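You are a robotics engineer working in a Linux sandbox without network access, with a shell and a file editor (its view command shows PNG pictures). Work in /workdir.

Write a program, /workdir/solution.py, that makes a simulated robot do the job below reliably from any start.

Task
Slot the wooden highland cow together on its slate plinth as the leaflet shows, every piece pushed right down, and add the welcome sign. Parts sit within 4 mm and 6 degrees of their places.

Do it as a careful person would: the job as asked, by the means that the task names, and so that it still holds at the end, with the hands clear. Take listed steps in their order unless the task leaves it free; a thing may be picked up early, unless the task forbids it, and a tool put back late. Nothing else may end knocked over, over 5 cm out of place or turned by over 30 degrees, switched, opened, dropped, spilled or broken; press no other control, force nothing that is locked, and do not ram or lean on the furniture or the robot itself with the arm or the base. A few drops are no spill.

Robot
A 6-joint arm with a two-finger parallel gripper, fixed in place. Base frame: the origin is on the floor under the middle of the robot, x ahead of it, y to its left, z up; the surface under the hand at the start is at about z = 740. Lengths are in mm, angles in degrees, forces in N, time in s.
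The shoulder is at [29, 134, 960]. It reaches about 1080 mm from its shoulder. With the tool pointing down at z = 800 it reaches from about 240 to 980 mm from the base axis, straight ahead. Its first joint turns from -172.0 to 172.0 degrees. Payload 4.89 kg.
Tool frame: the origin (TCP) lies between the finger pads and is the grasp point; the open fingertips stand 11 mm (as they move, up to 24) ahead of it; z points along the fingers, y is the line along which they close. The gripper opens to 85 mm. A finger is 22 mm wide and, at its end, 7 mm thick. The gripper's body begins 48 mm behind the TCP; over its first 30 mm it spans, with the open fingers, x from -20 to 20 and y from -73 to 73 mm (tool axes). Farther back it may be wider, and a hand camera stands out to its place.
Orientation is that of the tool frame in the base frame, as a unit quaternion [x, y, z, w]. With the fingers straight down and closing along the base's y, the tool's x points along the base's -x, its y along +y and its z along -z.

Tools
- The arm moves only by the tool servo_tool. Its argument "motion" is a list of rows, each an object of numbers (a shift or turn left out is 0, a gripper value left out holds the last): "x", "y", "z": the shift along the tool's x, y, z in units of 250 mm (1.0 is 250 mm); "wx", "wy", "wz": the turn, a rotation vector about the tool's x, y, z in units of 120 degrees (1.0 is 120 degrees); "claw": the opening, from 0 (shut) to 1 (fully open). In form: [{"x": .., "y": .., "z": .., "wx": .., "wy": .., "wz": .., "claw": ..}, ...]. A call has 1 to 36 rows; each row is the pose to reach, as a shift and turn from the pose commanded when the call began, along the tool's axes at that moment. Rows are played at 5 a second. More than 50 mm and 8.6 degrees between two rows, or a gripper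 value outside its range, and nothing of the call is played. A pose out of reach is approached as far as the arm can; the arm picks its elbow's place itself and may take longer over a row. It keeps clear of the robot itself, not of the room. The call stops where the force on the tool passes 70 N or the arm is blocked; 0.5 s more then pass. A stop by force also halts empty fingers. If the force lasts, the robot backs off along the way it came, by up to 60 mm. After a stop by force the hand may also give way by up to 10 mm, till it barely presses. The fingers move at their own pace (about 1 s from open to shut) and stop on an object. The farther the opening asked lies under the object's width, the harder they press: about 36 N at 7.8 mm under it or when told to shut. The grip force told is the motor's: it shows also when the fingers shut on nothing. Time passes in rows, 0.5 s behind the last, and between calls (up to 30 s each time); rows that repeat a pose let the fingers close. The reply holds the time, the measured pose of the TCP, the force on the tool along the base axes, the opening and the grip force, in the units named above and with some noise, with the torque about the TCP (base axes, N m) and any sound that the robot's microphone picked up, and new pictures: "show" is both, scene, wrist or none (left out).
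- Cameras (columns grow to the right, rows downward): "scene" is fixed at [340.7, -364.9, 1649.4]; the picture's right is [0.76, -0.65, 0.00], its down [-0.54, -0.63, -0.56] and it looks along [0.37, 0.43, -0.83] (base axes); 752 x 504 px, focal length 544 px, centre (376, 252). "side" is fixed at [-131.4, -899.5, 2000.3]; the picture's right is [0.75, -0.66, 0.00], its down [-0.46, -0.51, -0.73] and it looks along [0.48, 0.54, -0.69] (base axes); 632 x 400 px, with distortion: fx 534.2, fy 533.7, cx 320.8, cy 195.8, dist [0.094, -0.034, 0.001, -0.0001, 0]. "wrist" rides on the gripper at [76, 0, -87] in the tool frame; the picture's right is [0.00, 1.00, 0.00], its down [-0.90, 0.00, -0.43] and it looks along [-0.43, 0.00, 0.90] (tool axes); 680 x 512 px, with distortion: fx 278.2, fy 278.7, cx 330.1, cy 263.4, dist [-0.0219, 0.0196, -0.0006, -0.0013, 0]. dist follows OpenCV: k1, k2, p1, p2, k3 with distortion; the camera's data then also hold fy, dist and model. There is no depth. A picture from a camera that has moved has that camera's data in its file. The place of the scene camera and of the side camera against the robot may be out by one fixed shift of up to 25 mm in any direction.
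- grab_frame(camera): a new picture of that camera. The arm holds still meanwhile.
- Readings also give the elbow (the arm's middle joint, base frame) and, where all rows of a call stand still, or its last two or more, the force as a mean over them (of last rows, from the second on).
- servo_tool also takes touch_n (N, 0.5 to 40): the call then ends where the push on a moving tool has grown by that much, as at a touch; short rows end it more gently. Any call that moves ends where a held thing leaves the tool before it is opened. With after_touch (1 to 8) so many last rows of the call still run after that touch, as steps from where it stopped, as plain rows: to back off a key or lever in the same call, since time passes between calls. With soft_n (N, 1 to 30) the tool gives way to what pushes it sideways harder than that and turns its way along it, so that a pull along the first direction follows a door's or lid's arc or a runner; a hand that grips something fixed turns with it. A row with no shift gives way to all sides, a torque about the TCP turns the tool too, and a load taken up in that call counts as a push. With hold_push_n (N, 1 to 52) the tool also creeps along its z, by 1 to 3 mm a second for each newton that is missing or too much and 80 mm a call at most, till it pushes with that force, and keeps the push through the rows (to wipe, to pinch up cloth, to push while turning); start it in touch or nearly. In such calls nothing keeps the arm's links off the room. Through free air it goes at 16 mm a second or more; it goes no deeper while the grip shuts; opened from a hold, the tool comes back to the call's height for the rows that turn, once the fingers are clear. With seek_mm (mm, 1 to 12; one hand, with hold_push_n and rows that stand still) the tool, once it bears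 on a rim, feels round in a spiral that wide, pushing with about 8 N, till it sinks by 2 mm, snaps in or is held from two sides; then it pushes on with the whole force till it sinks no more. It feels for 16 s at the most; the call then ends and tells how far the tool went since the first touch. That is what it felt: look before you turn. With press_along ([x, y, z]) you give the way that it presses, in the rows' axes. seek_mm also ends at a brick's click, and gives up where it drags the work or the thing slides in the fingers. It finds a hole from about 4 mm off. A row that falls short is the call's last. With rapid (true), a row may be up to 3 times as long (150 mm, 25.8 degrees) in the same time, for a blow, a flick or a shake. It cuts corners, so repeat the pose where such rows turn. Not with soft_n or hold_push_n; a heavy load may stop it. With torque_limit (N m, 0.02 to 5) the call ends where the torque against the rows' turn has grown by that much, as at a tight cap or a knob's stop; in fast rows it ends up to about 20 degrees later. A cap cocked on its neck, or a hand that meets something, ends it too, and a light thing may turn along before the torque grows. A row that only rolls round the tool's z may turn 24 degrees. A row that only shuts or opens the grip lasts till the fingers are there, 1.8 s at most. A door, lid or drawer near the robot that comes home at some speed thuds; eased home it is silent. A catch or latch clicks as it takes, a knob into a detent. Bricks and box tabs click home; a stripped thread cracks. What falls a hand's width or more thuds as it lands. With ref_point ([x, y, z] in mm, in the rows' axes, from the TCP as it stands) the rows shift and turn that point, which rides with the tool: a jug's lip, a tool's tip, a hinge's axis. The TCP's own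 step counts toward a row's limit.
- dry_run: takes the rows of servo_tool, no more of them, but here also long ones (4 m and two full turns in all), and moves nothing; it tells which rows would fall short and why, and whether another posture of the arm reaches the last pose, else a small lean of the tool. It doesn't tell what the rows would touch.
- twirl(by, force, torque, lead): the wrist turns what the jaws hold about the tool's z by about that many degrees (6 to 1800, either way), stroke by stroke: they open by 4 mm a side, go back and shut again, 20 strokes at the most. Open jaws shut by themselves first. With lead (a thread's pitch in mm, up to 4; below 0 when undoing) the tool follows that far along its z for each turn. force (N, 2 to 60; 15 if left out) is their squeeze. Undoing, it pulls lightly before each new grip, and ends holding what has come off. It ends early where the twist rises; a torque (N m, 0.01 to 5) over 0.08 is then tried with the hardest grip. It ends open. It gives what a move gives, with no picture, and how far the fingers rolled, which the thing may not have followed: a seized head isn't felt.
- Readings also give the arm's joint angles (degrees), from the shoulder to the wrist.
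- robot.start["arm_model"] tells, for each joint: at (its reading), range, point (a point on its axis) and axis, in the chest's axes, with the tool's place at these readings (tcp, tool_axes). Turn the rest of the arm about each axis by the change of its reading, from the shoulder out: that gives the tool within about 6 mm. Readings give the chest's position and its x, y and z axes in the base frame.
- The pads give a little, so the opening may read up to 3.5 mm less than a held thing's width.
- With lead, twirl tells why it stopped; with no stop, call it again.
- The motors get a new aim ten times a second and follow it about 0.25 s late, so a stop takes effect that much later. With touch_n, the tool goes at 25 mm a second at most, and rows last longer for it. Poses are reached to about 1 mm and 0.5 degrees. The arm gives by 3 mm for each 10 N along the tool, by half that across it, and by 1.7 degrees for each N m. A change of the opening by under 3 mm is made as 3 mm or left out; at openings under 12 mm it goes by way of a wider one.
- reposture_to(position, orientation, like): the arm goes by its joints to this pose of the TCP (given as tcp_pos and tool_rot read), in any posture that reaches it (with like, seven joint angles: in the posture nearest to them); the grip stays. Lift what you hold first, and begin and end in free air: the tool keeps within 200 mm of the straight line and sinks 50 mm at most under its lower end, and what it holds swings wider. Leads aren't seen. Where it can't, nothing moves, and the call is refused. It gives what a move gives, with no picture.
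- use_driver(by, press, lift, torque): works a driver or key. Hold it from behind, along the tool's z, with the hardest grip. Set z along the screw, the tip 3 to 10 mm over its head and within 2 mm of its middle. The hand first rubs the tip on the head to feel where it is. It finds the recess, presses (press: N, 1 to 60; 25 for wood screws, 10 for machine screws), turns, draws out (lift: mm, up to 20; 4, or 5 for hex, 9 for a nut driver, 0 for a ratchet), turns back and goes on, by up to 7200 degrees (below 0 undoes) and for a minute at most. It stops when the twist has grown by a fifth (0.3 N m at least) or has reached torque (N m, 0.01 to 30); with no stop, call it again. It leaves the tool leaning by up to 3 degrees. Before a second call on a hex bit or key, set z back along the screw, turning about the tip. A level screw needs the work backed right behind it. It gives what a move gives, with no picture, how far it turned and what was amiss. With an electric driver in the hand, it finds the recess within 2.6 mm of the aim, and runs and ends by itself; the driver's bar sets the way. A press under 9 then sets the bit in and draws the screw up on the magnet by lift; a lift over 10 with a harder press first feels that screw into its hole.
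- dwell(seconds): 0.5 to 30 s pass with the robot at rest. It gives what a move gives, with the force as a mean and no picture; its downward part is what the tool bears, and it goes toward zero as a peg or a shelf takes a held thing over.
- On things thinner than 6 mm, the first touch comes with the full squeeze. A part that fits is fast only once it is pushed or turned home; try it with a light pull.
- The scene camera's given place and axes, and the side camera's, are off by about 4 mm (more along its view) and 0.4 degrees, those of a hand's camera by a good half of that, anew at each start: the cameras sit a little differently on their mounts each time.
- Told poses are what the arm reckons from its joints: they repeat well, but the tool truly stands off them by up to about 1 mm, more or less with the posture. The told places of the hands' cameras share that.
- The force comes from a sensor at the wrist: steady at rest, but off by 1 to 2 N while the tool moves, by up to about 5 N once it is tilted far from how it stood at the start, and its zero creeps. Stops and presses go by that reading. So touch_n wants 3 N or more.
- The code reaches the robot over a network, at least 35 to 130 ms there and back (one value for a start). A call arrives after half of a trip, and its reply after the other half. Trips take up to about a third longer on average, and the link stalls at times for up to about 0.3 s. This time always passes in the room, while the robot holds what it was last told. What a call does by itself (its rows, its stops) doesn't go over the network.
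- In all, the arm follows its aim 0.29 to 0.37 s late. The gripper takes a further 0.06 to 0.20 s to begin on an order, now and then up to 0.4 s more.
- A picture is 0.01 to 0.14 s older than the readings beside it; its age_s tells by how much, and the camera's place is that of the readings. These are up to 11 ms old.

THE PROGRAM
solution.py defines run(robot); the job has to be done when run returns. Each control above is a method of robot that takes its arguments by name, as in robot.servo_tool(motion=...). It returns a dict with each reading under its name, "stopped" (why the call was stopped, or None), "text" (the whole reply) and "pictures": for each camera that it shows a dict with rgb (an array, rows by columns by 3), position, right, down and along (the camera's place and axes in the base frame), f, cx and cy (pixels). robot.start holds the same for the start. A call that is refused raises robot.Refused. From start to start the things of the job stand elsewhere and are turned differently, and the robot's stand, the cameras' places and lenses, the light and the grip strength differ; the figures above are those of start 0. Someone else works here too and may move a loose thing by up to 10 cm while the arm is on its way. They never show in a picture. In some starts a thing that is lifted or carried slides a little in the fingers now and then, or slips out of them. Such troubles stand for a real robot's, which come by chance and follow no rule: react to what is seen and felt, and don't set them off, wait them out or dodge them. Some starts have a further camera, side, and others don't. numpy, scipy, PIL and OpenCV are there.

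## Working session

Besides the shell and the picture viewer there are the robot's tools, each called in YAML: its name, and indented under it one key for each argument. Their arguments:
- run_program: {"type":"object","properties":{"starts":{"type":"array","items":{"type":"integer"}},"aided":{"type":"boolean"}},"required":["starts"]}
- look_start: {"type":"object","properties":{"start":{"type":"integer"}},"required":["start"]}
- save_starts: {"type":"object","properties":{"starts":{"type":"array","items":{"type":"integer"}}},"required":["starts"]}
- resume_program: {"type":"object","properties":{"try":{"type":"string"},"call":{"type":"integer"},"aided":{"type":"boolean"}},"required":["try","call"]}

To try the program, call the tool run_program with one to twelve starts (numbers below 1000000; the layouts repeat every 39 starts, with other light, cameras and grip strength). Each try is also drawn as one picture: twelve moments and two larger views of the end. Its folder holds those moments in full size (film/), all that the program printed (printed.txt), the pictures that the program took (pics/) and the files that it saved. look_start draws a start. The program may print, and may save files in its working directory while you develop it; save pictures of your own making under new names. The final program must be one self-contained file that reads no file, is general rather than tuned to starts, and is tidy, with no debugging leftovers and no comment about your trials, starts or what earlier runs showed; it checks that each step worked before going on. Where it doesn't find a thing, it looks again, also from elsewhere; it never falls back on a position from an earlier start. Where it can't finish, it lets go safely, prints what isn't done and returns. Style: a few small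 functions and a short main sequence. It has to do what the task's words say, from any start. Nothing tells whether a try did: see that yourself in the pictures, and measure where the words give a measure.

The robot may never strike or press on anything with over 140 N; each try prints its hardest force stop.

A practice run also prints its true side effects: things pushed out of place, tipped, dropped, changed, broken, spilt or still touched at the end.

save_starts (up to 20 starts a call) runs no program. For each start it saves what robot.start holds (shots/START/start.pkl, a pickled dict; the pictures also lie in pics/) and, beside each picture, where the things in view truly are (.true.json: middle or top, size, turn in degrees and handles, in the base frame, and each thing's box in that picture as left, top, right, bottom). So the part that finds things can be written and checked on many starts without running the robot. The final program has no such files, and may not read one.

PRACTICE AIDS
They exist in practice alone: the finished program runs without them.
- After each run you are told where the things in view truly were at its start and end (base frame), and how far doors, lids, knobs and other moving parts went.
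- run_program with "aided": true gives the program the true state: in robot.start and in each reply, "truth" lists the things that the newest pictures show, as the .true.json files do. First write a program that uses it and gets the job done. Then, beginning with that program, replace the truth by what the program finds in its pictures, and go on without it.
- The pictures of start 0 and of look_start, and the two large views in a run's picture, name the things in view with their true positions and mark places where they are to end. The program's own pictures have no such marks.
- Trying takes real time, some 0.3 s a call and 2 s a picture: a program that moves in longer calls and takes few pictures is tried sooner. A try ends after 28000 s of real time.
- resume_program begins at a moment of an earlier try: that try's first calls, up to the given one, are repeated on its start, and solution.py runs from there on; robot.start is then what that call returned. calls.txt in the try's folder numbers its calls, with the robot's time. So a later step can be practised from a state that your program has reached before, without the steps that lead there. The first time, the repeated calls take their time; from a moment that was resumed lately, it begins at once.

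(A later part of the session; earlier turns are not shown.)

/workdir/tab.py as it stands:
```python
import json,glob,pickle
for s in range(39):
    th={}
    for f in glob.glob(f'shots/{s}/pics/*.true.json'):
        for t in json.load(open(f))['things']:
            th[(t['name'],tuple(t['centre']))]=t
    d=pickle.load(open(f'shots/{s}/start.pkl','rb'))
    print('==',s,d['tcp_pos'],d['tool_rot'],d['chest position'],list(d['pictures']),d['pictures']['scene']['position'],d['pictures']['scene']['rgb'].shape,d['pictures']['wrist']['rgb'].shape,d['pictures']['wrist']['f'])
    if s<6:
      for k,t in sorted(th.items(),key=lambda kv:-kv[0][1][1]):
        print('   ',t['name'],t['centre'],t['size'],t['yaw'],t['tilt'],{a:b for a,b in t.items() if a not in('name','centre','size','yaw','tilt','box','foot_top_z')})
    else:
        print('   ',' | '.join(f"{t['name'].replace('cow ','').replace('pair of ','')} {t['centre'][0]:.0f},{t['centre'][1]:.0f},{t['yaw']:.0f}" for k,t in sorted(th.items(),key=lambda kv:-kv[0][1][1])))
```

```bash
cd /workdir && cat arm.py aided.py
```

```text
import numpy as np, cv2, pickle
from scipy.spatial.transform import Rotation as Rot
import builtins
LOG=open('log.txt','w')
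def print(*A):
    t=' '.join(map(str,A));LOG.write(t+'\n');LOG.flush()
    if any(k in t for k in('MOVED','LOST','after slip','blocked')): builtins.print(t[:200])
def RZ(a): return Rot.from_euler('z',a,degrees=True)
def RX(a): return Rot.from_euler('x',a,degrees=True)
def RY(a): return Rot.from_euler('y',a,degrees=True)
FLIP=Rot.from_quat([0,1,0,0]);TIP=24.2
KNOWN=('clock','tcp_pos','tool_rot','contact_force','mean force','moment','opening','grasp_force','joint angles','elbow','chest position','chest axes',"joints allow a turn about the tool's z of",'pictures','stops so far')
def reach(p,R):
    z=R.apply([0,0,1]);W=np.array(p)-242*z-[60,0,960]
    az=np.arctan2(W[1],W[0])-np.arcsin(134/np.hypot(W[0],W[1]))
    n=np.array([-np.sin(az),np.cos(az),0]);u=np.cross(z,n);u/=np.linalg.norm(u)
    return np.linalg.norm(W-100*u-134*n)
def within(p,R):
    p=np.array(p,float)
    while reach(p,R)>806: p[:2]-=3*(p[:2]-[60,0])/np.linalg.norm(p[:2]-[60,0])
    return p
class Arm:
    def __init__(s,robot):
        s.r=robot;s.last=robot.start;s.n=0;s.seen=set()
        s.p=np.array(s.last['tcp_pos']);s.R=Rot.from_matrix(np.array(robot.start['arm_model']['tool_axes']).T) if 'arm_model' in robot.start else Rot.from_quat(s.last['tool_rot'])
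    def go(s,p=None,R=None,claw=None,step=45,hold=0,sync=False,turn=8,**kw):
        p=s.p if p is None else np.array(p,float);R=s.R if R is None else R
        d=s.R.inv().apply(p-s.p);w=(s.R.inv()*R).as_rotvec(degrees=True)
        n=min(36-hold,int(max(1,np.ceil(np.linalg.norm(d)/step),np.ceil(np.linalg.norm(w)/turn))))
        rows=[]
        for k in list(range(1,n+1))+[n]*hold:
            row=dict(zip(['x','y','z','wx','wy','wz'],map(float,np.r_[d*k/n/250,w*k/n/120])))
            if claw is not None: row['claw']=claw/85
            rows.append(row)
        r=s.last=s.r.servo_tool(motion=rows,**kw);s.n+=1
        m=np.array(r['tcp_pos']);why=r['stopped'] or ''
        odd=[l for l in r['text'].split('\n') if l.split(':')[0] not in KNOWN and 'as was asked' not in l and not l.startswith('truth')]
        if odd: print('NOTE call',s.n,r['clock'],m,r['opening'],odd)
        if 'measured one' in why or 'out of reach' in r['text']: s.p,s.R=m,Rot.from_quat(r['tool_rot'])
        elif why and d@d>0:
            f=np.clip((m-s.p)@(p-s.p)/(d@d),0,1);s.p=s.p+f*(p-s.p);s.R=s.R*Rot.from_rotvec(w*f,degrees=True)
        else:
            s.p,s.R=p,R
            if hold and 'show' in kw and np.linalg.norm(r['contact_force'])<3.5 and d@d>25:
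                e=(R.inv()*Rot.from_quat(r['tool_rot'])).as_rotvec()
                s.p=m if sync else p+.5*(m-p);s.R=R*Rot.from_rotvec(.3*e)
        if why and why[16:] not in s.seen: s.seen.add(why[16:]);print('STOP',s.n,why)
        return r
    def P(s,tag):
        r=s.last
        e=(Rot.from_quat(r['tool_rot'])*s.R.inv()).as_rotvec(degrees=True)
        print(tag,'#%d'%s.n,r['tcp_pos'],'e',np.round(r['tcp_pos']-s.p,1),np.round(e,1),'F',r.get('mean force',r['contact_force']),r['opening'],'touch' if r['stopped'] else '')
K={'large rib':(97,53,42,65),'medium rib':(86,49,42,65),'small rib':(74,44,42,65),'cow tail':(64,36,42,65),'pair of horns':(56,22,55,75),
   'cow face':(68,30,50,75),'cow fringe':(47,15,61,75),'cow muzzle':(43,22,32,47)}
class Lost(Exception): pass
def run(robot):
    a=Arm(robot);out=open('data.pkl','wb');known={}
    def snap(tag,p=None,R=None,**kw):
        r=a.go(p,R,hold=1,show='wrist',**kw);c=dict(r['pictures']['wrist']);c['rgb']=cv2.imencode('.png',c['rgb'])[1]
        pickle.dump(dict(tag=tag,cam=c,truth=r['truth'],tcp=r['tcp_pos'],rot=r['tool_rot'],R=a.R.as_quat(),opening=r['opening'],call=a.n),out);out.flush()
        note(r['truth']);return r['truth']
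    def note(T):
        for t in T:
            n=t['name']
            if 'holder' in n: n+=' %d'%t['size'][0]
            elif t['size'][1]==6: continue
            if n in known and np.hypot(*(np.array(known[n]['centre'])-t['centre'])[:2])>2.5: print('MOVED call',a.n,n,known[n]['centre'],known[n]['yaw'],'->',t['centre'],t['yaw'])
            known[n]=t
    def brief(T,f=lambda t:True): return [(t['name'],t['centre'],t['yaw'],t['tilt'],t['foot_top_z']) for t in T if f(t)]
    def plinth():
        t=[v for k,v in known.items() if 'plinth' in k][0];return np.array(t['centre'][:2]+[0.]),RZ(t['yaw']+90)
    seen=[robot.start['truth']]
    def find(n,side):
        for T_ in [a.last.get('truth',[])]+seen[::-1]:
            c=[t for t in T_ if t['name']==n and (t['centre'][1]-py)*side>120 and t['foot_top_z'][0]<750]
            if c: return c[0]
    def grasp(t,n,h,depth,u,flip):
        Rp=RZ(t['yaw']);foot=np.array(t['centre'][:2]+[746.]);hand=np.array([u,0,h-depth]);best=None
        if n=='cow backbone': foot=foot+Rp.apply([30.5,0,0])
        long=n in('cow backbone','welcome sign')
        for al in np.arange(-20,21,1.) if n!='welcome sign' else [0]:
            for be in (np.arange(0,36,1.) if long else [0]):
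                c=al*al+3*be*be
                if best and c>=best[0]: continue
                piv=np.array([0,-15,-6.]);Rb=Rp*RX(be);fb=foot+Rp.apply(piv)-Rb.apply(piv)
                Rh=RY(al)*RZ(180*flip)*FLIP;ph=hand-Rh.apply([0,0,TIP])
                R=Rb*Rh;g=fb+Rb.apply(ph)
                if reach(g+Rb.apply([0,0,25]),R)<806: best=(c,al,be,R,g,Rh,ph,Rb)
        return best[1:]
    def inhand(T,n,Rh,ph):
        Rp=Rot.from_quat(a.last['tool_rot'])*Rh.inv();o=a.last['tcp_pos']-Rp.apply(ph)
        c=[t for t in T if t['name']==n]
        if not c: return None
        e=[np.round(Rp.inv().apply(t['centre']-o)-[-30.5*(n=='cow backbone'),0,t['size'][2]/2],1) for t in c]
        k=int(np.argmin(np.linalg.norm(e,axis=1)));t=c[k]
        if abs(e[k][1])<8: return e[k].tolist(),t['tilt'],t['foot_top_z'][1]-t['foot_top_z'][0]-t['size'][2]
    def pick(n,side,*A,**kw):
        for k in range(3):
            try: return pick1(n,side,*A,**kw)
            except Lost:
                T=robot.grab_frame(camera='wrist')['truth'];print('  after slip',brief(T,lambda t:t['name']==n))
                c=[t for t in T if t['name']==n and t['tilt']<12 and t['foot_top_z'][0]<748 and (t['centre'][1]-py)*side>120]
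                if not c: raise
                seen.append(T)
        raise Lost(n)
    def pick1(n,side,h,depth,u=0,flip=0):
        al,be,R,g,Rh,ph,Rb=grasp(find(n,side),n,h,depth,u,flip)
        a.go(within([a.p[0],a.p[1],max(a.p[2],950)],a.R))
        off=RZ(find(n,side)['yaw']).apply([0,-70*(1 if n in('cow backbone','welcome sign') else np.sign(g[1]-py)),0])
        seen.append(snap('look '+n,within([g[0]+off[0],g[1]+off[1],950],R),R,claw=16))
        for k in range(3):
            t=find(n,side);al,be,R,g,Rh,ph,Rb=grasp(t,n,h,depth,u,flip);up=Rb.apply([0,0,1])
            op=16+2*h*np.sin(np.radians(be))
            a.go(within([g[0],g[1],max(a.p[2],900)],R),R,claw=op)
            seen.append(snap('hover '+n,g+up*(depth+15),step=30))
            if np.linalg.norm(np.array(find(n,side)['centre'])-t['centre'])<2: break
            print('MOVED at hover',n);a.go(within(a.p+[0,0,60],R))
        a.go(g,R,step=5,hold=1,touch_n=6)
        if a.last['stopped']: a.P('blocked')
        for o in np.arange(op-6,10,-6): a.go(claw=o)
        a.go(claw=0,hold=5)
        T=snap('gripped '+n);h0=inhand(T,n,Rh,ph)
        a.go(g+up*25,R,step=6)
        T=snap('lifted '+n,within([g[0],g[1],860+ph[2]],R),R)
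        print(f'grip {n} al {al} be {be} #{a.n} opening',a.last['opening'],h0,inhand(T,n,Rh,ph))
        if a.last['opening']<3: raise Lost(n)
        return Rh,ph
    def carry(rel,Rrel,Rh,ph,n,top):
        for k in range(2):
            c,Rc=plinth();Rp=Rc*Rrel;R=Rp*Rh;foot=c+Rc.apply(rel);p=foot+Rp.apply(ph)
            zt=max(p[2]+15,top+ph[2])
            if k==0: a.go(within([a.p[0],a.p[1],max(a.p[2],zt)],a.R));T=snap('over '+n,[p[0],p[1],zt],R);h0=inhand(T,n,Rh,ph)
        if a.last['opening']<3: raise Lost(n)
        a.go([p[0],p[1],zt],R)
        a.go(p+[0,0,22]);T=snap('mouth '+n,p+[0,0,10],step=6,sync=True);h=inhand(T,n,Rh,ph) or h0
        print(' held',n,'#%d'%a.n,a.last['opening'],h0,h,'SLID' if h and np.linalg.norm(h[0])>2.5 else '')
        if a.last['opening']<3: raise Lost(n)
        if h and np.linalg.norm(h[0])>2.5: p=p-Rp.apply([h[0][0],0,h[0][2]])
        a.go(p,R,step=5)
        return p
    def insert(p,dz,n):
        for k in range(4):
            a.go(p-[0,0,dz],step=3,touch_n=8)
            left=a.last['tcp_pos'][2]-(p[2]-dz)
            if left<4: break
            a.P(f' in {n} left {left:.1f}')
            a.go(a.p-[0,0,4],step=2,hold=2);a.P('   push')
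            if a.last['tcp_pos'][2]-a.p[2]>2: 
                a.go(a.p+[0,0,4+12],step=4);p=p+a.R.apply([(1.5,-3,1.5,0)[k],(0,0,1,-2)[k],0]);a.go([p[0],p[1],a.p[2]])
        else: raise Lost('stuck '+n)
        a.go(claw=12.5,hold=3)
    def press(rel,top,yaw=0,deep=6):
        c,Rc=plinth();c=c+Rc.apply(rel+[0])
        a.go([a.p[0],a.p[1],max(a.p[2]+10,top+TIP+8)],step=10);a.go([c[0],c[1],a.p[2]],Rc*RZ(yaw)*FLIP,claw=0,hold=2)
        a.go([c[0],c[1],top+TIP-deep],step=3,hold=2)
        print(f' press top {top} tips {a.last["tcp_pos"][2]-TIP:.1f}',a.last['contact_force'])
        a.go([c[0],c[1],top+TIP+15],step=15)
    def sign():
        n='welcome sign';Rh,ph=pick(n,-1,38,12,38,flip=1);B=20
        c,Rc=plinth();Rp=Rc*RZ(-90)*RX(B);R=Rp*Rh
        a.go(within([a.p[0],a.p[1],max(a.p[2],990)],a.R))
        snap('over '+n,c+Rc.apply([-110,0,900])+Rp.apply(ph)*[1,1,0]+[0,0,90],R)
        c,Rc=plinth();Rp=Rc*RZ(-90)*RX(B);R=Rp*Rh
        def at(x,z): return c+Rc.apply([x,0,z])+Rp.apply(ph)+Rp.apply([0,3,0])
        a.go(at(-110,790),R);T=snap('mouth '+n,at(-57.2,764),step=8,sync=True);print(' held sign',inhand(T,n,Rh,ph))
        if a.last['opening']<3: raise Lost(n)
        a.go(at(-57.2,754),step=1.5,touch_n=4);a.P(' sign touch low edge %.1f'%(a.last['tcp_pos'][2]-at(0,0)[2]))
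        a.go(at(-58.8,755.8),step=2,hold=2,show='both');a.P(' sign wedge low edge %.1f'%(a.last['tcp_pos'][2]-at(0,0)[2]))
        def pose(lean,x,z,w):
            Rt=Rc*RY(-lean)*RZ(90)*FLIP
            return c+Rc.apply(np.array([x,-38,z])+RY(-lean).apply([w/2,0,TIP])),Rt
        x0=-58.2-26*np.sin(np.radians(B));z0=756.8+26*np.cos(np.radians(B))
        a.go(*pose(B+6,x0,z0,14),claw=14,hold=2);a.P(' opened')
        a.go(*pose(35,x0,z0,14),turn=5);a.go(*pose(52,x0,z0,14),turn=5,hold=1,show='both');a.P(' leaned');print(brief(a.last['truth'],lambda t:t['name']==n))
        a.go(*pose(52,-58.3,779,14),step=1.5,hold=3,show='both');a.P(' upright');print(brief(a.last['truth'],lambda t:t['name']==n))
        p,R=pose(52,-75,795,14);a.go(p,R,step=8);a.go(*pose(55,-75,795,0),claw=0,hold=2)
        a.go(*pose(55,-52,795,0));a.go(*pose(55,-52,784,0),step=2,touch_n=8,show='both');a.P(' sign pressed top %.1f'%(a.last['tcp_pos'][2]-pose(55,0,0,0)[0][2]-5.7))
        a.go(*pose(55,-80,805,0),step=15);a.go(a.p+[-30,0,110],Rc*RY(-20)*RZ(45)*FLIP)
    try:
        note(robot.start['truth'])
        a.go([a.p[0],a.p[1],1000])
        for y in (300,0,-300): seen.append(snap('survey',[850,y,1000],FLIP))
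        c,Rc=plinth();py=c[1]
        for yaw in (90,0,-90): seen.append(snap('calib',c+[0,0,910],RZ(yaw)*FLIP))
        for side,y in((1,38),(-1,-58)):
            Rh,ph=pick('pair of legs',side,89,20)
            p=carry([0,y,764],RZ(0),Rh,ph,'pair of legs',860);insert(p,18,'legs');a.go(a.p+[0,0,40],step=15)
        Rh,ph=pick('cow backbone',1,65,18)
        p=carry([0,-10,839],RZ(-90),Rh,ph,'cow backbone',865);insert(p,39,'bb');press([0,-10],865,-90)
        for n,side,u in(('large rib',1,12),('large rib',-1,-12),('medium rib',1,36),('medium rib',-1,-36),('small rib',1,60),('small rib',-1,-60),('pair of horns',-1,83),('cow face',1,104),('cow muzzle',1,146),('cow fringe',-1,125),('welcome sign',-1,0),('cow tail',-1,-84)):
          try:
            if n=='welcome sign': sign();continue
            H,sl,fl,mo=K[n];d=16;off=17*(n=='cow muzzle')
            Rh,ph=pick(n,side,H,d,off)
            p=carry([0,u-10,800+mo+4],RZ(0),Rh,ph,n,900 if u<90 and side>0 or abs(u)<70 else 920)
            seat=800+fl-sl;tips=seat+H-d
            short=max(0,(800+mo+1.5 if not off else 842)-tips)
            insert(p,800+mo+4-seat-short,n)
            press([0,u-10+(5 if off else 0)],seat+H,deep=6 if abs(u)<50 else 1)
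            c,Rc=plinth();snap('after '+n,within(c+Rc.apply([20,u-10,960]),a.R))
          except Lost as e:
            print('LOST',e,brief(robot.grab_frame(camera='scene')['truth'],lambda t:t['name'] in str(e)))
            if a.last['opening']>3: break
            a.go(within([a.p[0],a.p[1],1000],a.R))
    except Lost as e:
        print('LOST',e,brief(robot.grab_frame(camera='scene')['truth'],lambda t:t['name'] in str(e)))
    a.go(within([a.p[0],a.p[1],1000],a.R));c,Rc=plinth();snap('end',within(c+[-20,0,1010],FLIP),FLIP)
```

```bash
cd /workdir && cat dev.py data.py t1.py t2.py t3.py ev.py
```

```text
import glob,pickle,time,sys
exec(''.join(open(f).read() for f in sorted(glob.glob('/workdir/src/*.py'))))
import data
NAMES={'pair of legs':'legs','cow backbone':'backbone','pair of horns':'horns','cow face':'face','cow muzzle':'muzzle','cow fringe':'fringe','welcome sign':'sign','cow tail':'tail'}
def mkview(d):
    T=at(*d['tcp']);T[:3,:3]=Rotation.from_quat(d['rot']).as_matrix()
    return View(d['cam'],T,d['opening'])
def tpose(t):
    n=NAMES.get(t['name'],t['name']);x,y,z=t['centre']
    if 'plinth' in n: return at(x,y,TABLE)@rz(t['yaw']+90)
    if 'slotted' in n: return at(x,y,TABLE)@rz(t['yaw']+90)
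    if 'grooved' in n: return at(x,y,TABLE)@rz(t['yaw']+180)
    if n=='backbone': return at(x,y,t['foot_top_z'][0])@rz(t['yaw']+180)@at(-30.5)
    return at(x,y,t['foot_top_z'][0])@rz(t['yaw'])
def draw(view,things,others=(),s=2,col=(0,255,0),im=None):
    if im is None: im=cv2.resize(np.uint8(view.image[...,::-1]),None,fx=s,fy=s,interpolation=cv2.INTER_CUBIC)
    e=Edges(view,things,others,3);w=e.nearest(np.zeros(len(e.points)),.9)[1]/e.weight
    for p,k in zip(e.pixels,w): cv2.circle(im,tuple(np.int32((p+.5)*s-.5+.5)),1 if s>2 else 0,col if k>.3 else (0,0,255),-1)
    return im
def diff(A,B): return np.round(untwist(inv(B)@A),2)
np.set_printoptions(suppress=True,linewidth=200)
import pickle,cv2,numpy as np
def load(run):
    f=open(f'/workdir/runs/{run}/data.pkl','rb');o=[]
    while True:
        try:d=pickle.load(f)
        except EOFError:break
        d['cam']['rgb']=cv2.imdecode(d['cam']['rgb'],1);o.append(d)
    return o
from dev import *
D=data.load('014_start9')
for d in D[:6]:
    v=mkview(d);t=[t for t in D[4]['truth'] if 'plinth' in t['name']][0];T=tpose(t);t0=time.time()
    P,s=fit([v],T,[(PLINTH,np.eye(4))],[8*X,8*Y,3*RZ]);P2,s2=fit([v],P,[(PLINTH,np.eye(4))],[2*X,2*Y,6*Z,1*RZ])
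    print(d['tag'],diff(P,T),round(s,2),diff(P2,T),round(s2,2),round(time.time()-t0,2))
d=[d for d in D if d['tag']=='look pair of legs'][0];v=mkview(d)
t=[t for t in d['truth'] if t['size'][0]==202][0];T=tpose(t)
sl=(np.arange(6)[::-1]-2.5)*34;parts=[(holder(100,202,sl),np.eye(4))]+[(SHAPES[n],at(0,y,FOOT)) for n,y in zip(['large rib','legs','face','small rib','muzzle','medium rib'],sl)]
t0=time.time();P,s=fit([v],T,parts,[8*X,8*Y,3*RZ]);P,s=fit([v],P,parts,[2*X,2*Y,6*Z,RZ]);print(diff(P,T),s,time.time()-t0)
im=draw(v,[(a,P@b) for a,b in parts],s=4);cv2.imwrite('v/a.png',im[400:1300,600:2200])
from dev import *
def mk():
    st=[Stand('plinth',PLINTH)]
    for names in (['large rib','legs','face','small rib','muzzle','medium rib'],['tail','medium rib','horns','legs','small rib','fringe','large rib']):
        n=len(names);sl=(np.arange(n)[::-1]-(n-1)/2)*34
        st.append(Stand('rack',holder(100,34*n-2,sl),[Piece(a,at(0,y,FOOT)) for a,y in zip(names,sl)],sl))
    st.append(Stand('bb',holder(170,44,[0]),[Piece('backbone',at(5,0,FOOT))]))
    st.append(Stand('sign',holder(120,44,[0]),[Piece('sign',at(0,0,FOOT))]))
    return st
SZ=[260,202,236,170,120]
if __name__=='__main__':
  for run in sys.argv[1:]:
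    D=data.load(run);V=[mkview(d) for d in D[:6]];st=mk();print(run)
    for s,sz in zip(st,SZ):
        t0=time.time();C=candidates(V[:3],s.shape,(850,0),(330,700),np.arange(-90,90,2.),10);t1=time.time()
        R=[fit(V[:3],c@rz(f),s.parts(),[6*X,6*Y,2.5*RZ]) for c in C for f in (0,180)]
        T=[t for d in D[:40] for t in d['truth'] if t['size'][0]==sz][:1]
        k=np.argmax([r[1] for r in R]);s.pose=R[k][0]
        other=max([r[1] for r in R if norm(r[0][:3,3]-s.pose[:3,3])>8]+[0])
        print(' ',s.name,k,'%.2f flip %.2f other %.2f'%(R[k][1],R[k^1][1],other),diff(s.pose,tpose(T[0]))[[0,1,5]] if T else s.pose[:2,3],'%.1f %.1f'%(t1-t0,time.time()-t1))
    t0=time.time();print(np.round(untwist(calibrate([V[1]]+V[3:],st[:3])),2),np.round(untwist(calibrate([V[1]]+V[3:],st[:1])),2),np.round(untwist(calibrate(V,st)),2),round(time.time()-t0,1))
from t2 import *
import collections
H={'legs':(89,20,0),'backbone':(65,18,0),'large rib':(97,16,0),'medium rib':(86,16,0),'small rib':(74,16,0),'tail':(64,16,0),'horns':(56,16,0),'face':(68,16,0),'fringe':(47,16,0),'muzzle':(43,16,17),'sign':(38,12,38)}
ST=collections.defaultdict(list)
def nm(t): return NAMES.get(t['name'],t['name'])
for run in sys.argv[1:]:
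    D=data.load(run);V=[mkview(d) for d in D[:6]];st=mk()
    T=[t for d in D[:40] for t in d['truth'] if t['size'][0]==260][0];st[0].pose=tpose(T);PL=tpose(T)
    M=calibrate([V[1]]+V[3:],st[:1]);known={}
    for d in D[6:]:
        for t in d['truth']:
            if t['size'][1]!=6: known[t['size'][0]]=t
        kind,_,n=d['tag'].partition(' ');n=NAMES.get(n,n)
        if kind=='end': continue
        v=mkview(d);v.mount=M
        pcs=[t for t in d['truth'] if t['size'][1]==6]
        held=lambda t: kind in('over','mouth','lifted') and nm(t)==n and norm(np.array(t['centre'])-d['tcp'])<85 and t['foot_top_z'][0]>752
        th=[(SHAPES[nm(t)],tpose(t)) for t in pcs]
        if kind in('look','hover'):
            c=[t for t in pcs if nm(t)==n and t['foot_top_z'][0]<748 and abs(t['centre'][1]-PL[1,3])>120]
            if not c: print('no truth',run,d['tag']);continue
            t=min(c,key=lambda t:norm(np.array(t['centre'])-d['tcp']));P=tpose(t)
            hs=[(s.shape,tpose(known[z])) for s,z in zip(st,SZ) if z in known]
            oth=[x for x,u in zip(th,pcs) if u is not t]+hs
            Q,s=fit([v],P,[(SHAPES[n],np.eye(4))],[4*X,2*Y,1.5*RZ],oth);ST[kind,n].append([*diff(Q,P)[[0,1,5]],s])
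        if kind in('over','mouth','after'):
            Q,s=fit([v],PL,[(PLINTH,np.eye(4))],[6*X,6*Y,2*RZ],th);ST['plinth',kind].append([*diff(Q,PL)[[0,1,5]],s])
            bb=[t for t in pcs if nm(t)=='backbone' and t['foot_top_z'][0]==800]
            if bb:
                P=tpose(bb[0]);Q,s=fit([v],P,[(SHAPES['backbone'],np.eye(4))],[4*X,3*Y,1.5*RZ],[x for x,u in zip(th,pcs) if u is not bb[0]]);ST['bb '+kind,n].append([*diff(Q,P)[[0,1,5]],s])
        if kind=='after':
            for t in pcs:
                if nm(t)==n and t['foot_top_z'][0]>780 and abs(t['centre'][1]-d['tcp'][1])<10:
                    P=tpose(t);Q,s=fit([v],P,[(SHAPES[n],np.eye(4))],[2*X,2*Y,12*Z],[x for x,u in zip(th,pcs) if u is not t]);ST['seat',n].append([*diff(Q,P)[:3],s])
        if kind=='mouth' and n!='sign':
            c=[t for t in pcs if held(t)]
            if c:
                t=c[0];P=tpose(t);P[:3,:3]=(PL@rz(90*(n=='backbone')))[:3,:3];h,dep,u=H[n];G=at(u,0,h-dep+8)
                loc=apply(inv(P),d['tcp']);P=P@at(0,loc[1],0)
                Q,s=fit([v],P@G,[(SHAPES[n],inv(G))],[4*X,1*Y,10*Z,3*RY]);ST['hand',n].append([*diff(Q@inv(G),P)[[0,1,2,4]],s])
for k in sorted(ST):
    a=np.array(ST[k]);print('%-22s %2d mean'%(' '.join(k),len(a)),np.round(a.mean(0),1)[:-1],'sd',np.round(a.std(0),1)[:-1],'max',np.round(np.abs(a).max(0),1)[:-1],'score %.2f min %.2f'%(a[:,-1].mean(),a[:,-1].min()))
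import sys,re,glob
for d in sys.argv[1:]:
    print('==',d)
    for l in open(d+'/log.txt'):
        l=l.rstrip()
        vs=[eval(v) for v in re.findall(r'\(\[[-0-9., ]+\], \d+, [-0-9.]+\)',l)]
        big=any(max(map(abs,v[0]))>2.2 or abs(v[2])>1.5 for v in vs)
        if big or re.search('NOTE|LOST|blocked|left [0-9]|after slip',l): print('  ',l[:170])
        m=re.search(r'press top (\d+) tips ([\d.]+)',l)
        if m and float(m[2])-float(m[1])>0.7: print('  ',l)
```

```bash
cd /workdir && ls runs runs/013_start7 runs/013_start7/film v && cat mont.py truth.py && sed -n 1,60p runs/013_start7/log.txt
```

```text
runs:
002_start1
004_start0
005_start0
006_start7
007_start7
008_start0
009_start0
010_start7
011_start7
012_start38
012_start7
013_start38
013_start7
014_start0
014_start1
014_start10
014_start2
014_start21
014_start38
014_start5
014_start9

runs/013_start7:
calls.txt
data.pkl
film
film.png
pics
printed.txt
solution.py

runs/013_start7/film:
00_0s.png
01_37s.png
02_60s.png
03_95s.png
04_120s.png
05_172s.png
06_215s.png
07_298s.png
08_374s.png
09_514s.png
10_522s.png
11_571s.png

v:
a.png
b.png
c.png
d.png
h.png
o1.png
o2.png
o_face.png
o_fringe.png
o_horns.png
o_large.png
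o_legs.png
o_medium.png
o_muzzle.png
o_small.png
o_tail.png
outl.png
w.png
import cv2,numpy as np,sys
def mont(files,cols,scale,out):
    ims=[cv2.resize(cv2.imread(f),None,fx=scale,fy=scale,interpolation=cv2.INTER_AREA if scale<1 else cv2.INTER_CUBIC) for f in files]
    h=max(i.shape[0] for i in ims);w=max(i.shape[1] for i in ims)
    rows=(len(ims)+cols-1)//cols
    M=np.zeros((rows*h,cols*w,3),np.uint8)
    for k,i in enumerate(ims):
        M[k//cols*h:k//cols*h+i.shape[0],k%cols*w:k%cols*w+i.shape[1]]=i
    cv2.imwrite(out,M)
if __name__=='__main__':
    mont(sys.argv[4:],int(sys.argv[2]),float(sys.argv[3]),sys.argv[1])
import json,glob,pickle,numpy as np
def things(s):
    th={}
    for f in glob.glob(f'/workdir/shots/{s}/pics/*.true.json'):
        for t in json.load(open(f))['things']:
            th[(t['name'],tuple(t['centre']))]=t
    return sorted(th.values(),key=lambda t:-t['centre'][1])sed: can't read runs/013_start7/log.txt: No such file or directory
```

View /workdir/start0/pics/000_scene.png

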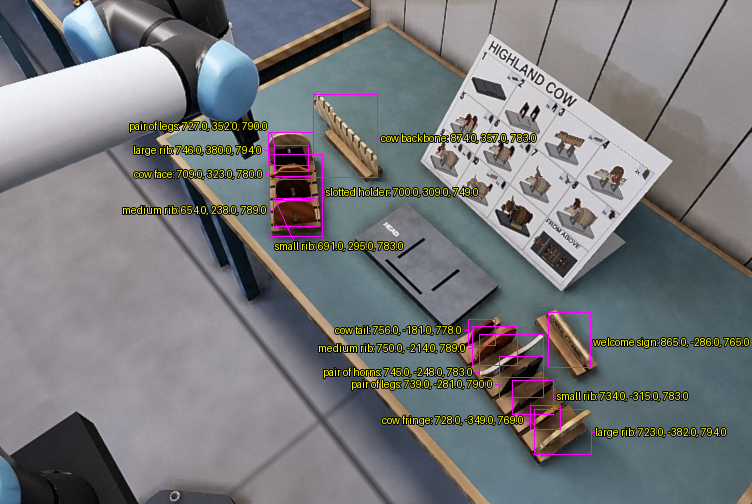

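View /workdir/runs/013_start7/film.png

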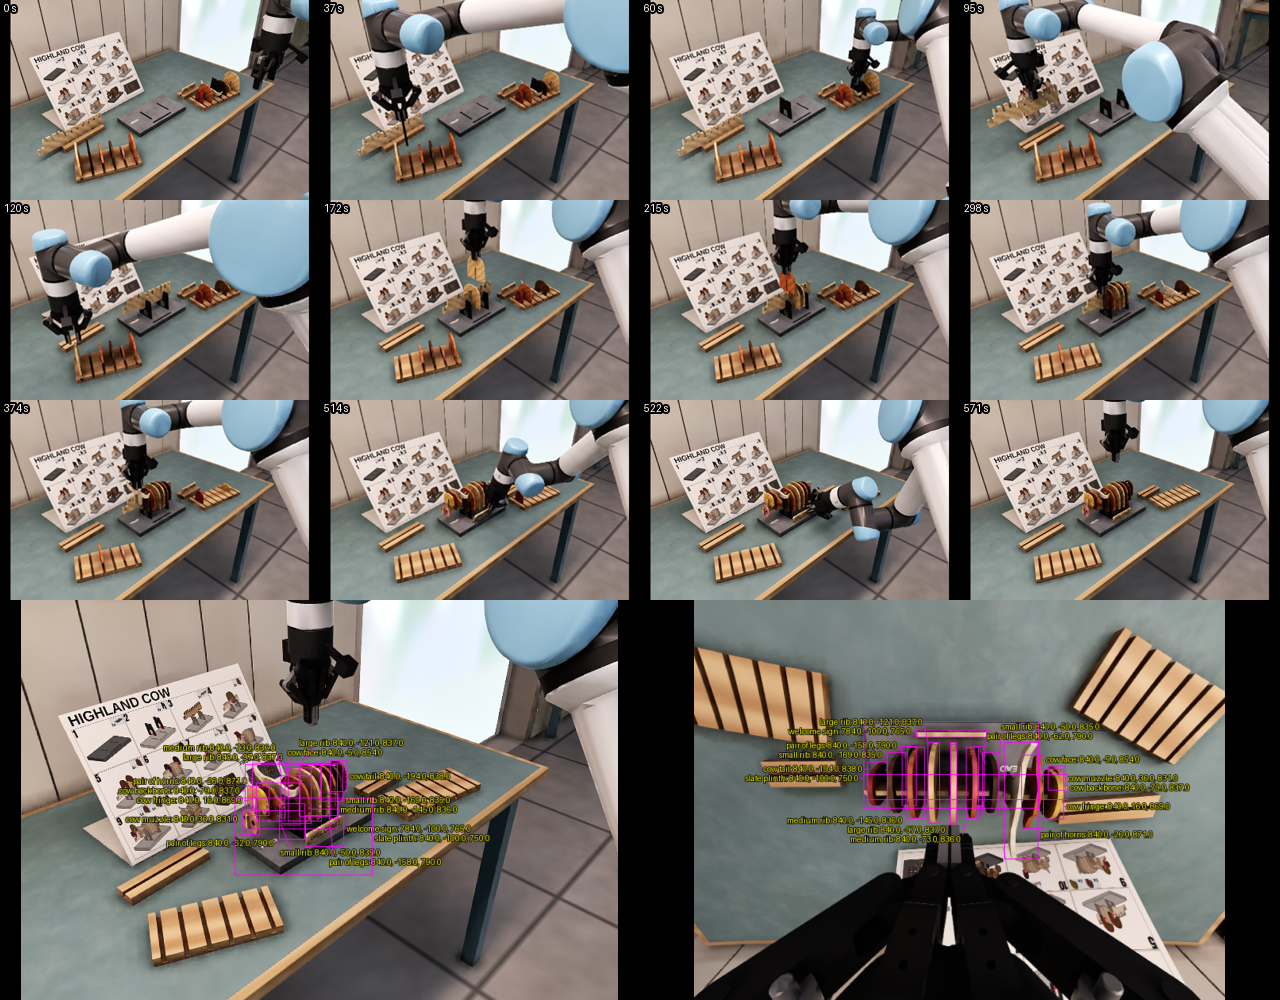

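```bash
cd /workdir && python tab.py 2>/dev/null | head -60; cat runs/014_start1/log.txt | head -70
```

```text
== 0 [582.1, 258.2, 1028.0] [0.001, 1.0, 0.0, 0.0] [0.0, 0.1, 960.0] ['scene', 'wrist', 'side'] [ 340.7 -364.9 1649.4] (504, 752, 3) (512, 680, 3) 278.2
    large rib [746.0, 380.0, 794.0] [94.0, 6.0, 97.0] -33.0 0 {}
    cow backbone [874.0, 357.0, 783.0] [251.0, 6.0, 75.0] -95.0 0 {}
    pair of legs [727.0, 352.0, 790.0] [70.0, 6.0, 89.0] -33.0 0 {}
    cow face [709.0, 323.0, 780.0] [94.0, 6.0, 68.0] -33.0 0 {}
    slotted holder [700.0, 309.0, 749.0] [202.0, 100.0, 18.0] -123.0 0 {}
    small rib [691.0, 295.0, 783.0] [72.0, 6.0, 74.0] -33.0 0 {}
    cow muzzle [672.0, 266.0, 767.0] [42.0, 6.0, 43.0] -33.0 0 {}
    medium rib [654.0, 238.0, 789.0] [84.0, 6.0, 86.0] -33.0 0 {}
    cow tail [756.0, -181.0, 778.0] [48.0, 6.0, 64.0] -9.0 0 {}
    medium rib [750.0, -214.0, 789.0] [84.0, 6.0, 86.0] -9.0 0 {}
    pair of horns [745.0, -248.0, 783.0] [134.0, 6.0, 74.0] -9.0 0 {}
    pair of legs [739.0, -281.0, 790.0] [70.0, 6.0, 89.0] -9.0 0 {}
    welcome sign [865.0, -286.0, 765.0] [100.0, 6.0, 38.0] -104.0 0 {}
    small rib [734.0, -315.0, 783.0] [72.0, 6.0, 74.0] -9.0 0 {}
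    cow fringe [728.0, -349.0, 769.0] [54.0, 6.0, 47.0] -9.0 0 {}
    large rib [723.0, -382.0, 794.0] [94.0, 6.0, 97.0] -9.0 0 {}
== 1 [539.0, 174.3, 1071.0] [0.0, 1.0, 0.0, 0.0] [-0.1, -0.1, 960.2] ['scene', 'wrist', 'side'] [ -33.4  739.1 1518.7] (504, 752, 3) (512, 680, 3) 278.2
    large rib [799.0, 393.0, 794.0] [94.0, 6.0, 97.0] -28.0 0 {}
    pair of legs [782.0, 363.0, 790.0] [70.0, 6.0, 89.0] -28.0 0 {}
    cow face [766.0, 333.0, 780.0] [94.0, 6.0, 68.0] -28.0 0 {}
    slotted holder [758.0, 319.0, 749.0] [202.0, 100.0, 18.0] -118.0 0 {}
    small rib [750.0, 304.0, 783.0] [72.0, 6.0, 74.0] -28.0 0 {}
    cow backbone [912.0, 302.0, 783.0] [251.0, 6.0, 75.0] -101.0 0 {}
    cow muzzle [734.0, 274.0, 767.0] [42.0, 6.0, 43.0] -28.0 0 {}
    medium rib [718.0, 244.0, 789.0] [84.0, 6.0, 86.0] -28.0 0 {}
    cow tail [791.0, -203.0, 778.0] [48.0, 6.0, 64.0] -24.0 0 {}
    medium rib [778.0, -234.0, 789.0] [84.0, 6.0, 86.0] -24.0 0 {}
    pair of horns [764.0, -265.0, 783.0] [134.0, 6.0, 74.0] -24.0 0 {}
    welcome sign [990.0, -285.0, 765.0] [100.0, 6.0, 38.0] -72.0 0 {}
    pair of legs [750.0, -296.0, 790.0] [70.0, 6.0, 89.0] -24.0 0 {}
    small rib [736.0, -327.0, 783.0] [72.0, 6.0, 74.0] -24.0 0 {}
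    cow fringe [722.0, -358.0, 769.0] [54.0, 6.0, 47.0] -24.0 0 {}
    large rib [708.0, -389.0, 794.0] [94.0, 6.0, 97.0] -24.0 0 {}
== 2 [526.8, 192.2, 985.1] [0.0, 1.0, 0.0, 0.0] [-0.0, 0.1, 960.1] ['scene', 'wrist', 'side'] [ 776.7  511.3 1629.3] (504, 752, 3) (512, 680, 3) 278.2
    large rib [860.0, 287.0, 794.0] [94.0, 6.0, 97.0] -6.0 0 {}
    cow backbone [980.0, 260.0, 783.0] [251.0, 6.0, 75.0] -89.0 0 {}
    pair of legs [856.0, 253.0, 790.0] [70.0, 6.0, 89.0] -6.0 0 {}
    cow face [853.0, 219.0, 780.0] [94.0, 6.0, 68.0] -6.0 0 {}
    slotted holder [851.0, 202.0, 749.0] [202.0, 100.0, 18.0] -96.0 0 {}
    small rib [850.0, 185.0, 783.0] [72.0, 6.0, 74.0] -6.0 0 {}
    cow muzzle [846.0, 151.0, 767.0] [42.0, 6.0, 43.0] -6.0 0 {}
    medium rib [843.0, 117.0, 789.0] [84.0, 6.0, 86.0] -6.0 0 {}
    cow tail [783.0, -290.0, 778.0] [48.0, 6.0, 64.0] 15.0 0 {}
    medium rib [792.0, -323.0, 789.0] [84.0, 6.0, 86.0] 15.0 0 {}
    welcome sign [968.0, -345.0, 765.0] [100.0, 6.0, 38.0] -83.0 0 {}
    pair of horns [801.0, -356.0, 783.0] [134.0, 6.0, 74.0] 15.0 0 {}
    pair of legs [810.0, -389.0, 790.0] [70.0, 6.0, 89.0] 15.0 0 {}
    small rib [819.0, -422.0, 783.0] [72.0, 6.0, 74.0] 15.0 0 {}
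    cow fringe [828.0, -454.0, 769.0] [54.0, 6.0, 47.0] 15.0 0 {}
    large rib [837.0, -487.0, 794.0] [94.0, 6.0, 97.0] 15.0 0 {}
== 3 [438.1, -416.6, 1047.9] [0.0, 1.0, 0.0, 0.0] [-0.1, 0.0, 960.0] ['scene', 'wrist', 'side'] [ 412.5 1072.  1674.8] (504, 752, 3) (512, 680, 3) 278.2
    cow backbone [820.0, 375.0, 783.0] [251.0, 6.0, 75.0] -81.0 0 {}
    large rib [710.0, 374.0, 794.0] [94.0, 6.0, 97.0] -8.0 0 {}
    pair of legs [705.0, 341.0, 790.0] [70.0, 6.0, 89.0] -8.0 0 {}
    cow face [700.0, 307.0, 780.0] [94.0, 6.0, 68.0] -8.0 0 {}
    small rib [696.0, 273.0, 783.0] [72.0, 6.0, 74.0] -8.0 0 {}
    cow muzzle [691.0, 240.0, 767.0] [42.0, 6.0, 43.0] -8.0 0 {}
    medium rib [686.0, 206.0, 789.0] [84.0, 6.0, 86.0] -8.0 0 {}
    cow tail [695.0, -227.0, 778.0] [48.0, 6.0, 64.0] 9.0 0 {}
grip pair of legs al 0.0 be 0 #16 opening 6.1 ([-0.3, 0.1, -1.1], 0, 0.0) ([0.0, 0.2, -1.0], 0, 0.0)
 held pair of legs #21 6.1 ([-0.0, -0.1, -0.4], 0, 1.0) ([-0.2, -0.2, -0.2], 0, 0.0) 
grip pair of legs al 0.0 be 0 #34 opening 6.1 ([-0.3, 0.2, -0.5], 0, 0.0) ([-0.4, 0.1, 0.2], 0, 0.0)
 held pair of legs #39 6.1 ([-0.3, -0.4, -0.2], 0, 0.0) ([-0.9, 0.1, 0.4], 0, 1.0) 
grip cow backbone al 0.0 be 0.0 #52 opening 6.1 ([1.0, -0.3, 0.3], 0, 0.0) ([0.2, 0.2, -0.3], 0, 0.0)
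 held cow backbone #57 6.1 ([0.6, 0.6, -0.4], 0, 1.0) ([0.3, 0.5, -0.4], 0, 0.0) 
 press top 865 tips 864.1 [-1.8, 0.3, 9.3]
grip large rib al 0.0 be 0 #73 opening 6.1 ([-1.1, 0.5, -0.9], 0, 0.0) ([-0.7, -0.2, -0.4], 0, 0.0)
 held large rib #78 6.1 ([-0.7, -0.1, -0.5], 0, 1.0) ([-0.9, 0.3, -0.5], 0, 0.0) 
 press top 886 tips 885.1 [-1.2, -0.1, 9.1]
grip large rib al 0.0 be 0 #95 opening 6.1 ([0.5, -0.2, 0.8], 0, 0.0) ([-0.4, -0.0, 0.6], 0, 0.0)
 held large rib #100 6.1 ([-0.1, 0.2, -0.0], 0, 1.0) ([0.2, -0.3, 0.7], 0, 0.0) 
 press top 886 tips 884.9 [-0.7, 0.6, 9.2]
grip medium rib al 0.0 be 0 #117 opening 6.1 ([0.2, 0.5, -0.6], 0, 0.0) ([0.7, 0.8, -0.7], 0, 0.0)
 held medium rib #122 6.1 ([0.4, 0.2, -0.4], 0, 0.0) ([0.5, 0.1, -0.3], 0, 0.0) 
 press top 879 tips 878.1 [-0.4, -0.3, 9.3]
grip medium rib al 0.0 be 0 #139 opening 6.1 ([-0.5, 0.4, 0.6], 0, 0.0) ([-0.5, -0.3, 0.8], 0, 0.0)
 held medium rib #144 6.1 ([-0.3, -0.1, 0.9], 0, 0.0) ([-0.2, 0.0, 0.8], 0, 0.0) 
 press top 879 tips 877.8 [-0.8, 0.2, 9.3]
grip small rib al 0.0 be 0 #161 opening 6.1 ([0.3, 0.4, -0.3], 0, 0.0) ([-0.3, -0.1, 0.1], 0, 0.0)
 held small rib #166 6.1 ([0.1, 0.2, -0.6], 0, 1.0) ([0.4, -0.4, 0.2], 0, 1.0) 
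 press top 872 tips 871.3 [-0.5, 0.8, 2.0]
grip small rib al 0.0 be 0 #183 opening 6.1 ([0.4, 0.5, -0.5], 0, 0.0) ([0.6, 0.4, -0.2], 0, 0.0)
 held small rib #188 6.1 ([0.7, 0.7, -0.3], 0, 1.0) ([0.9, -0.2, -0.2], 0, 0.0) 
 press top 872 tips 871.2 [-0.5, 0.3, 1.2]
grip pair of horns al 0.0 be 0 #205 opening 6.1 ([0.0, -0.1, 0.6], 0, 0.0) ([0.2, 0.0, 0.8], 0, 0.0)
 held pair of horns #210 6.1 ([-0.3, -0.2, 1.0], 0, 1.0) ([-0.2, -0.3, 0.8], 0, 0.0) 
 press top 889 tips 888.9 [-0.7, 0.2, 2.8]
grip cow face al 0.0 be 0 #227 opening 6.1 ([0.7, 0.0, -0.0], 0, 0.0) ([0.5, -0.0, 0.1], 0, 0.0)
 held cow face #232 6.1 ([0.2, 0.2, 0.4], 0, 0.0) ([0.7, 0.3, -0.0], 0, 0.0) 
 press top 888 tips 887.4 [-0.4, 0.7, 0.5]
grip cow muzzle al 0.0 be 0 #249 opening 6.1 ([1.0, 0.2, 0.7], 0, 0.0) ([0.6, -0.3, 0.0], 0, 0.0)
 held cow muzzle #254 6.1 ([0.9, 0.3, -0.2], 0, 0.0) ([0.2, 0.2, -0.0], 0, 0.0) 
 press top 853 tips 852.1 [-0.6, 0.3, 0.4]
grip cow fringe al 0.0 be 0 #271 opening 6.1 ([0.2, -0.3, -0.2], 0, 0.0) ([0.4, 0.4, -0.3], 0, 0.0)
 held cow fringe #276 6.1 ([0.4, 0.3, -0.3], 0, 0.0) ([0.5, -0.1, 0.1], 0, 1.0) 
 press top 893 tips 891.9 [-0.6, 0.4, 0.5]
MOVED call 296 grooved holder 120 [990.0, -285.0, 749.0] -72.0 -> [984.0, -288.0, 753.0] -72.0
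grip welcome sign al 0 be 20.0 #298 opening 6.1 ([0.9, -0.8, -3.7], 15, 0.0) ([0.4, 0.0, -3.3], 18, 0.0)
 held sign ([0.5, -0.3, -3.0], 19, 1.0)
STOP 303 stopped in row 3: the force on the tool changed by as much as was asked; the commanded pose now lies on the row's line, as far along as the tool got
 sign touch low edge 762.3 #303 [768.6, -38.3, 810.5] e [0.  0.1 0. ] [-0.1 -0.   0. ] F [0.2, 0.8, -1.1] 6.1 touch
 sign wedge low edge 761.5 #304 [767.1, -38.3, 809.7] e [ 0.3 -0.3  5.7] [-0.3 -0.5  0.1] F [-0.79, -0.46, 9.97] 6.1 
 opened #305 [768.8, -38.1, 805.6] e [ 0.2 -0.1 -0.5] [0.2 0.  0. ] F [0.41, 0.74, -1.11] 14.1 
 leaned #307 [757.9, -38.4, 801.7] e [-0.1 -0.2  0. ] [ 0.1 -0.1 -0. ] F [2.0, 0.6, -2.8] 14.1 
[('welcome sign', [784.0, 0.0, 765.0], -90.0, 0, [746.0, 784.0])]
 upright #308 [766.7, -38.0, 799.4] e [-0.2  0.  -0. ] [ 0.1 -0.1 -0. ] F [1.85, 0.71, -3.27] 14.1 
[('welcome sign', [784.0, 0.0, 765.0], -90.0, 0, [746.0, 784.0])]
 sign pressed top 781.6 #312 [768.5, -37.7, 801.2] e [0.3 0.3 0. ] [-0.1 -0.4 -0. ] F [1.9, 0.2, -2.3] 0.0 touch
grip cow tail al 0.0 be 0 #323 opening 6.1 ([-0.6, 0.1, -0.3], 0, 0.0) ([-0.2, 0.3, 0.2], 0, 1.0)
 held cow tail #328 6.1 ([0.0, 0.4, -0.6], 0, 1.0) ([-0.2, 0.2, 0.0], 0, 0.0) 
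 press top 870 tips 869.3 [-0.3, 0.0, 2.3]
```

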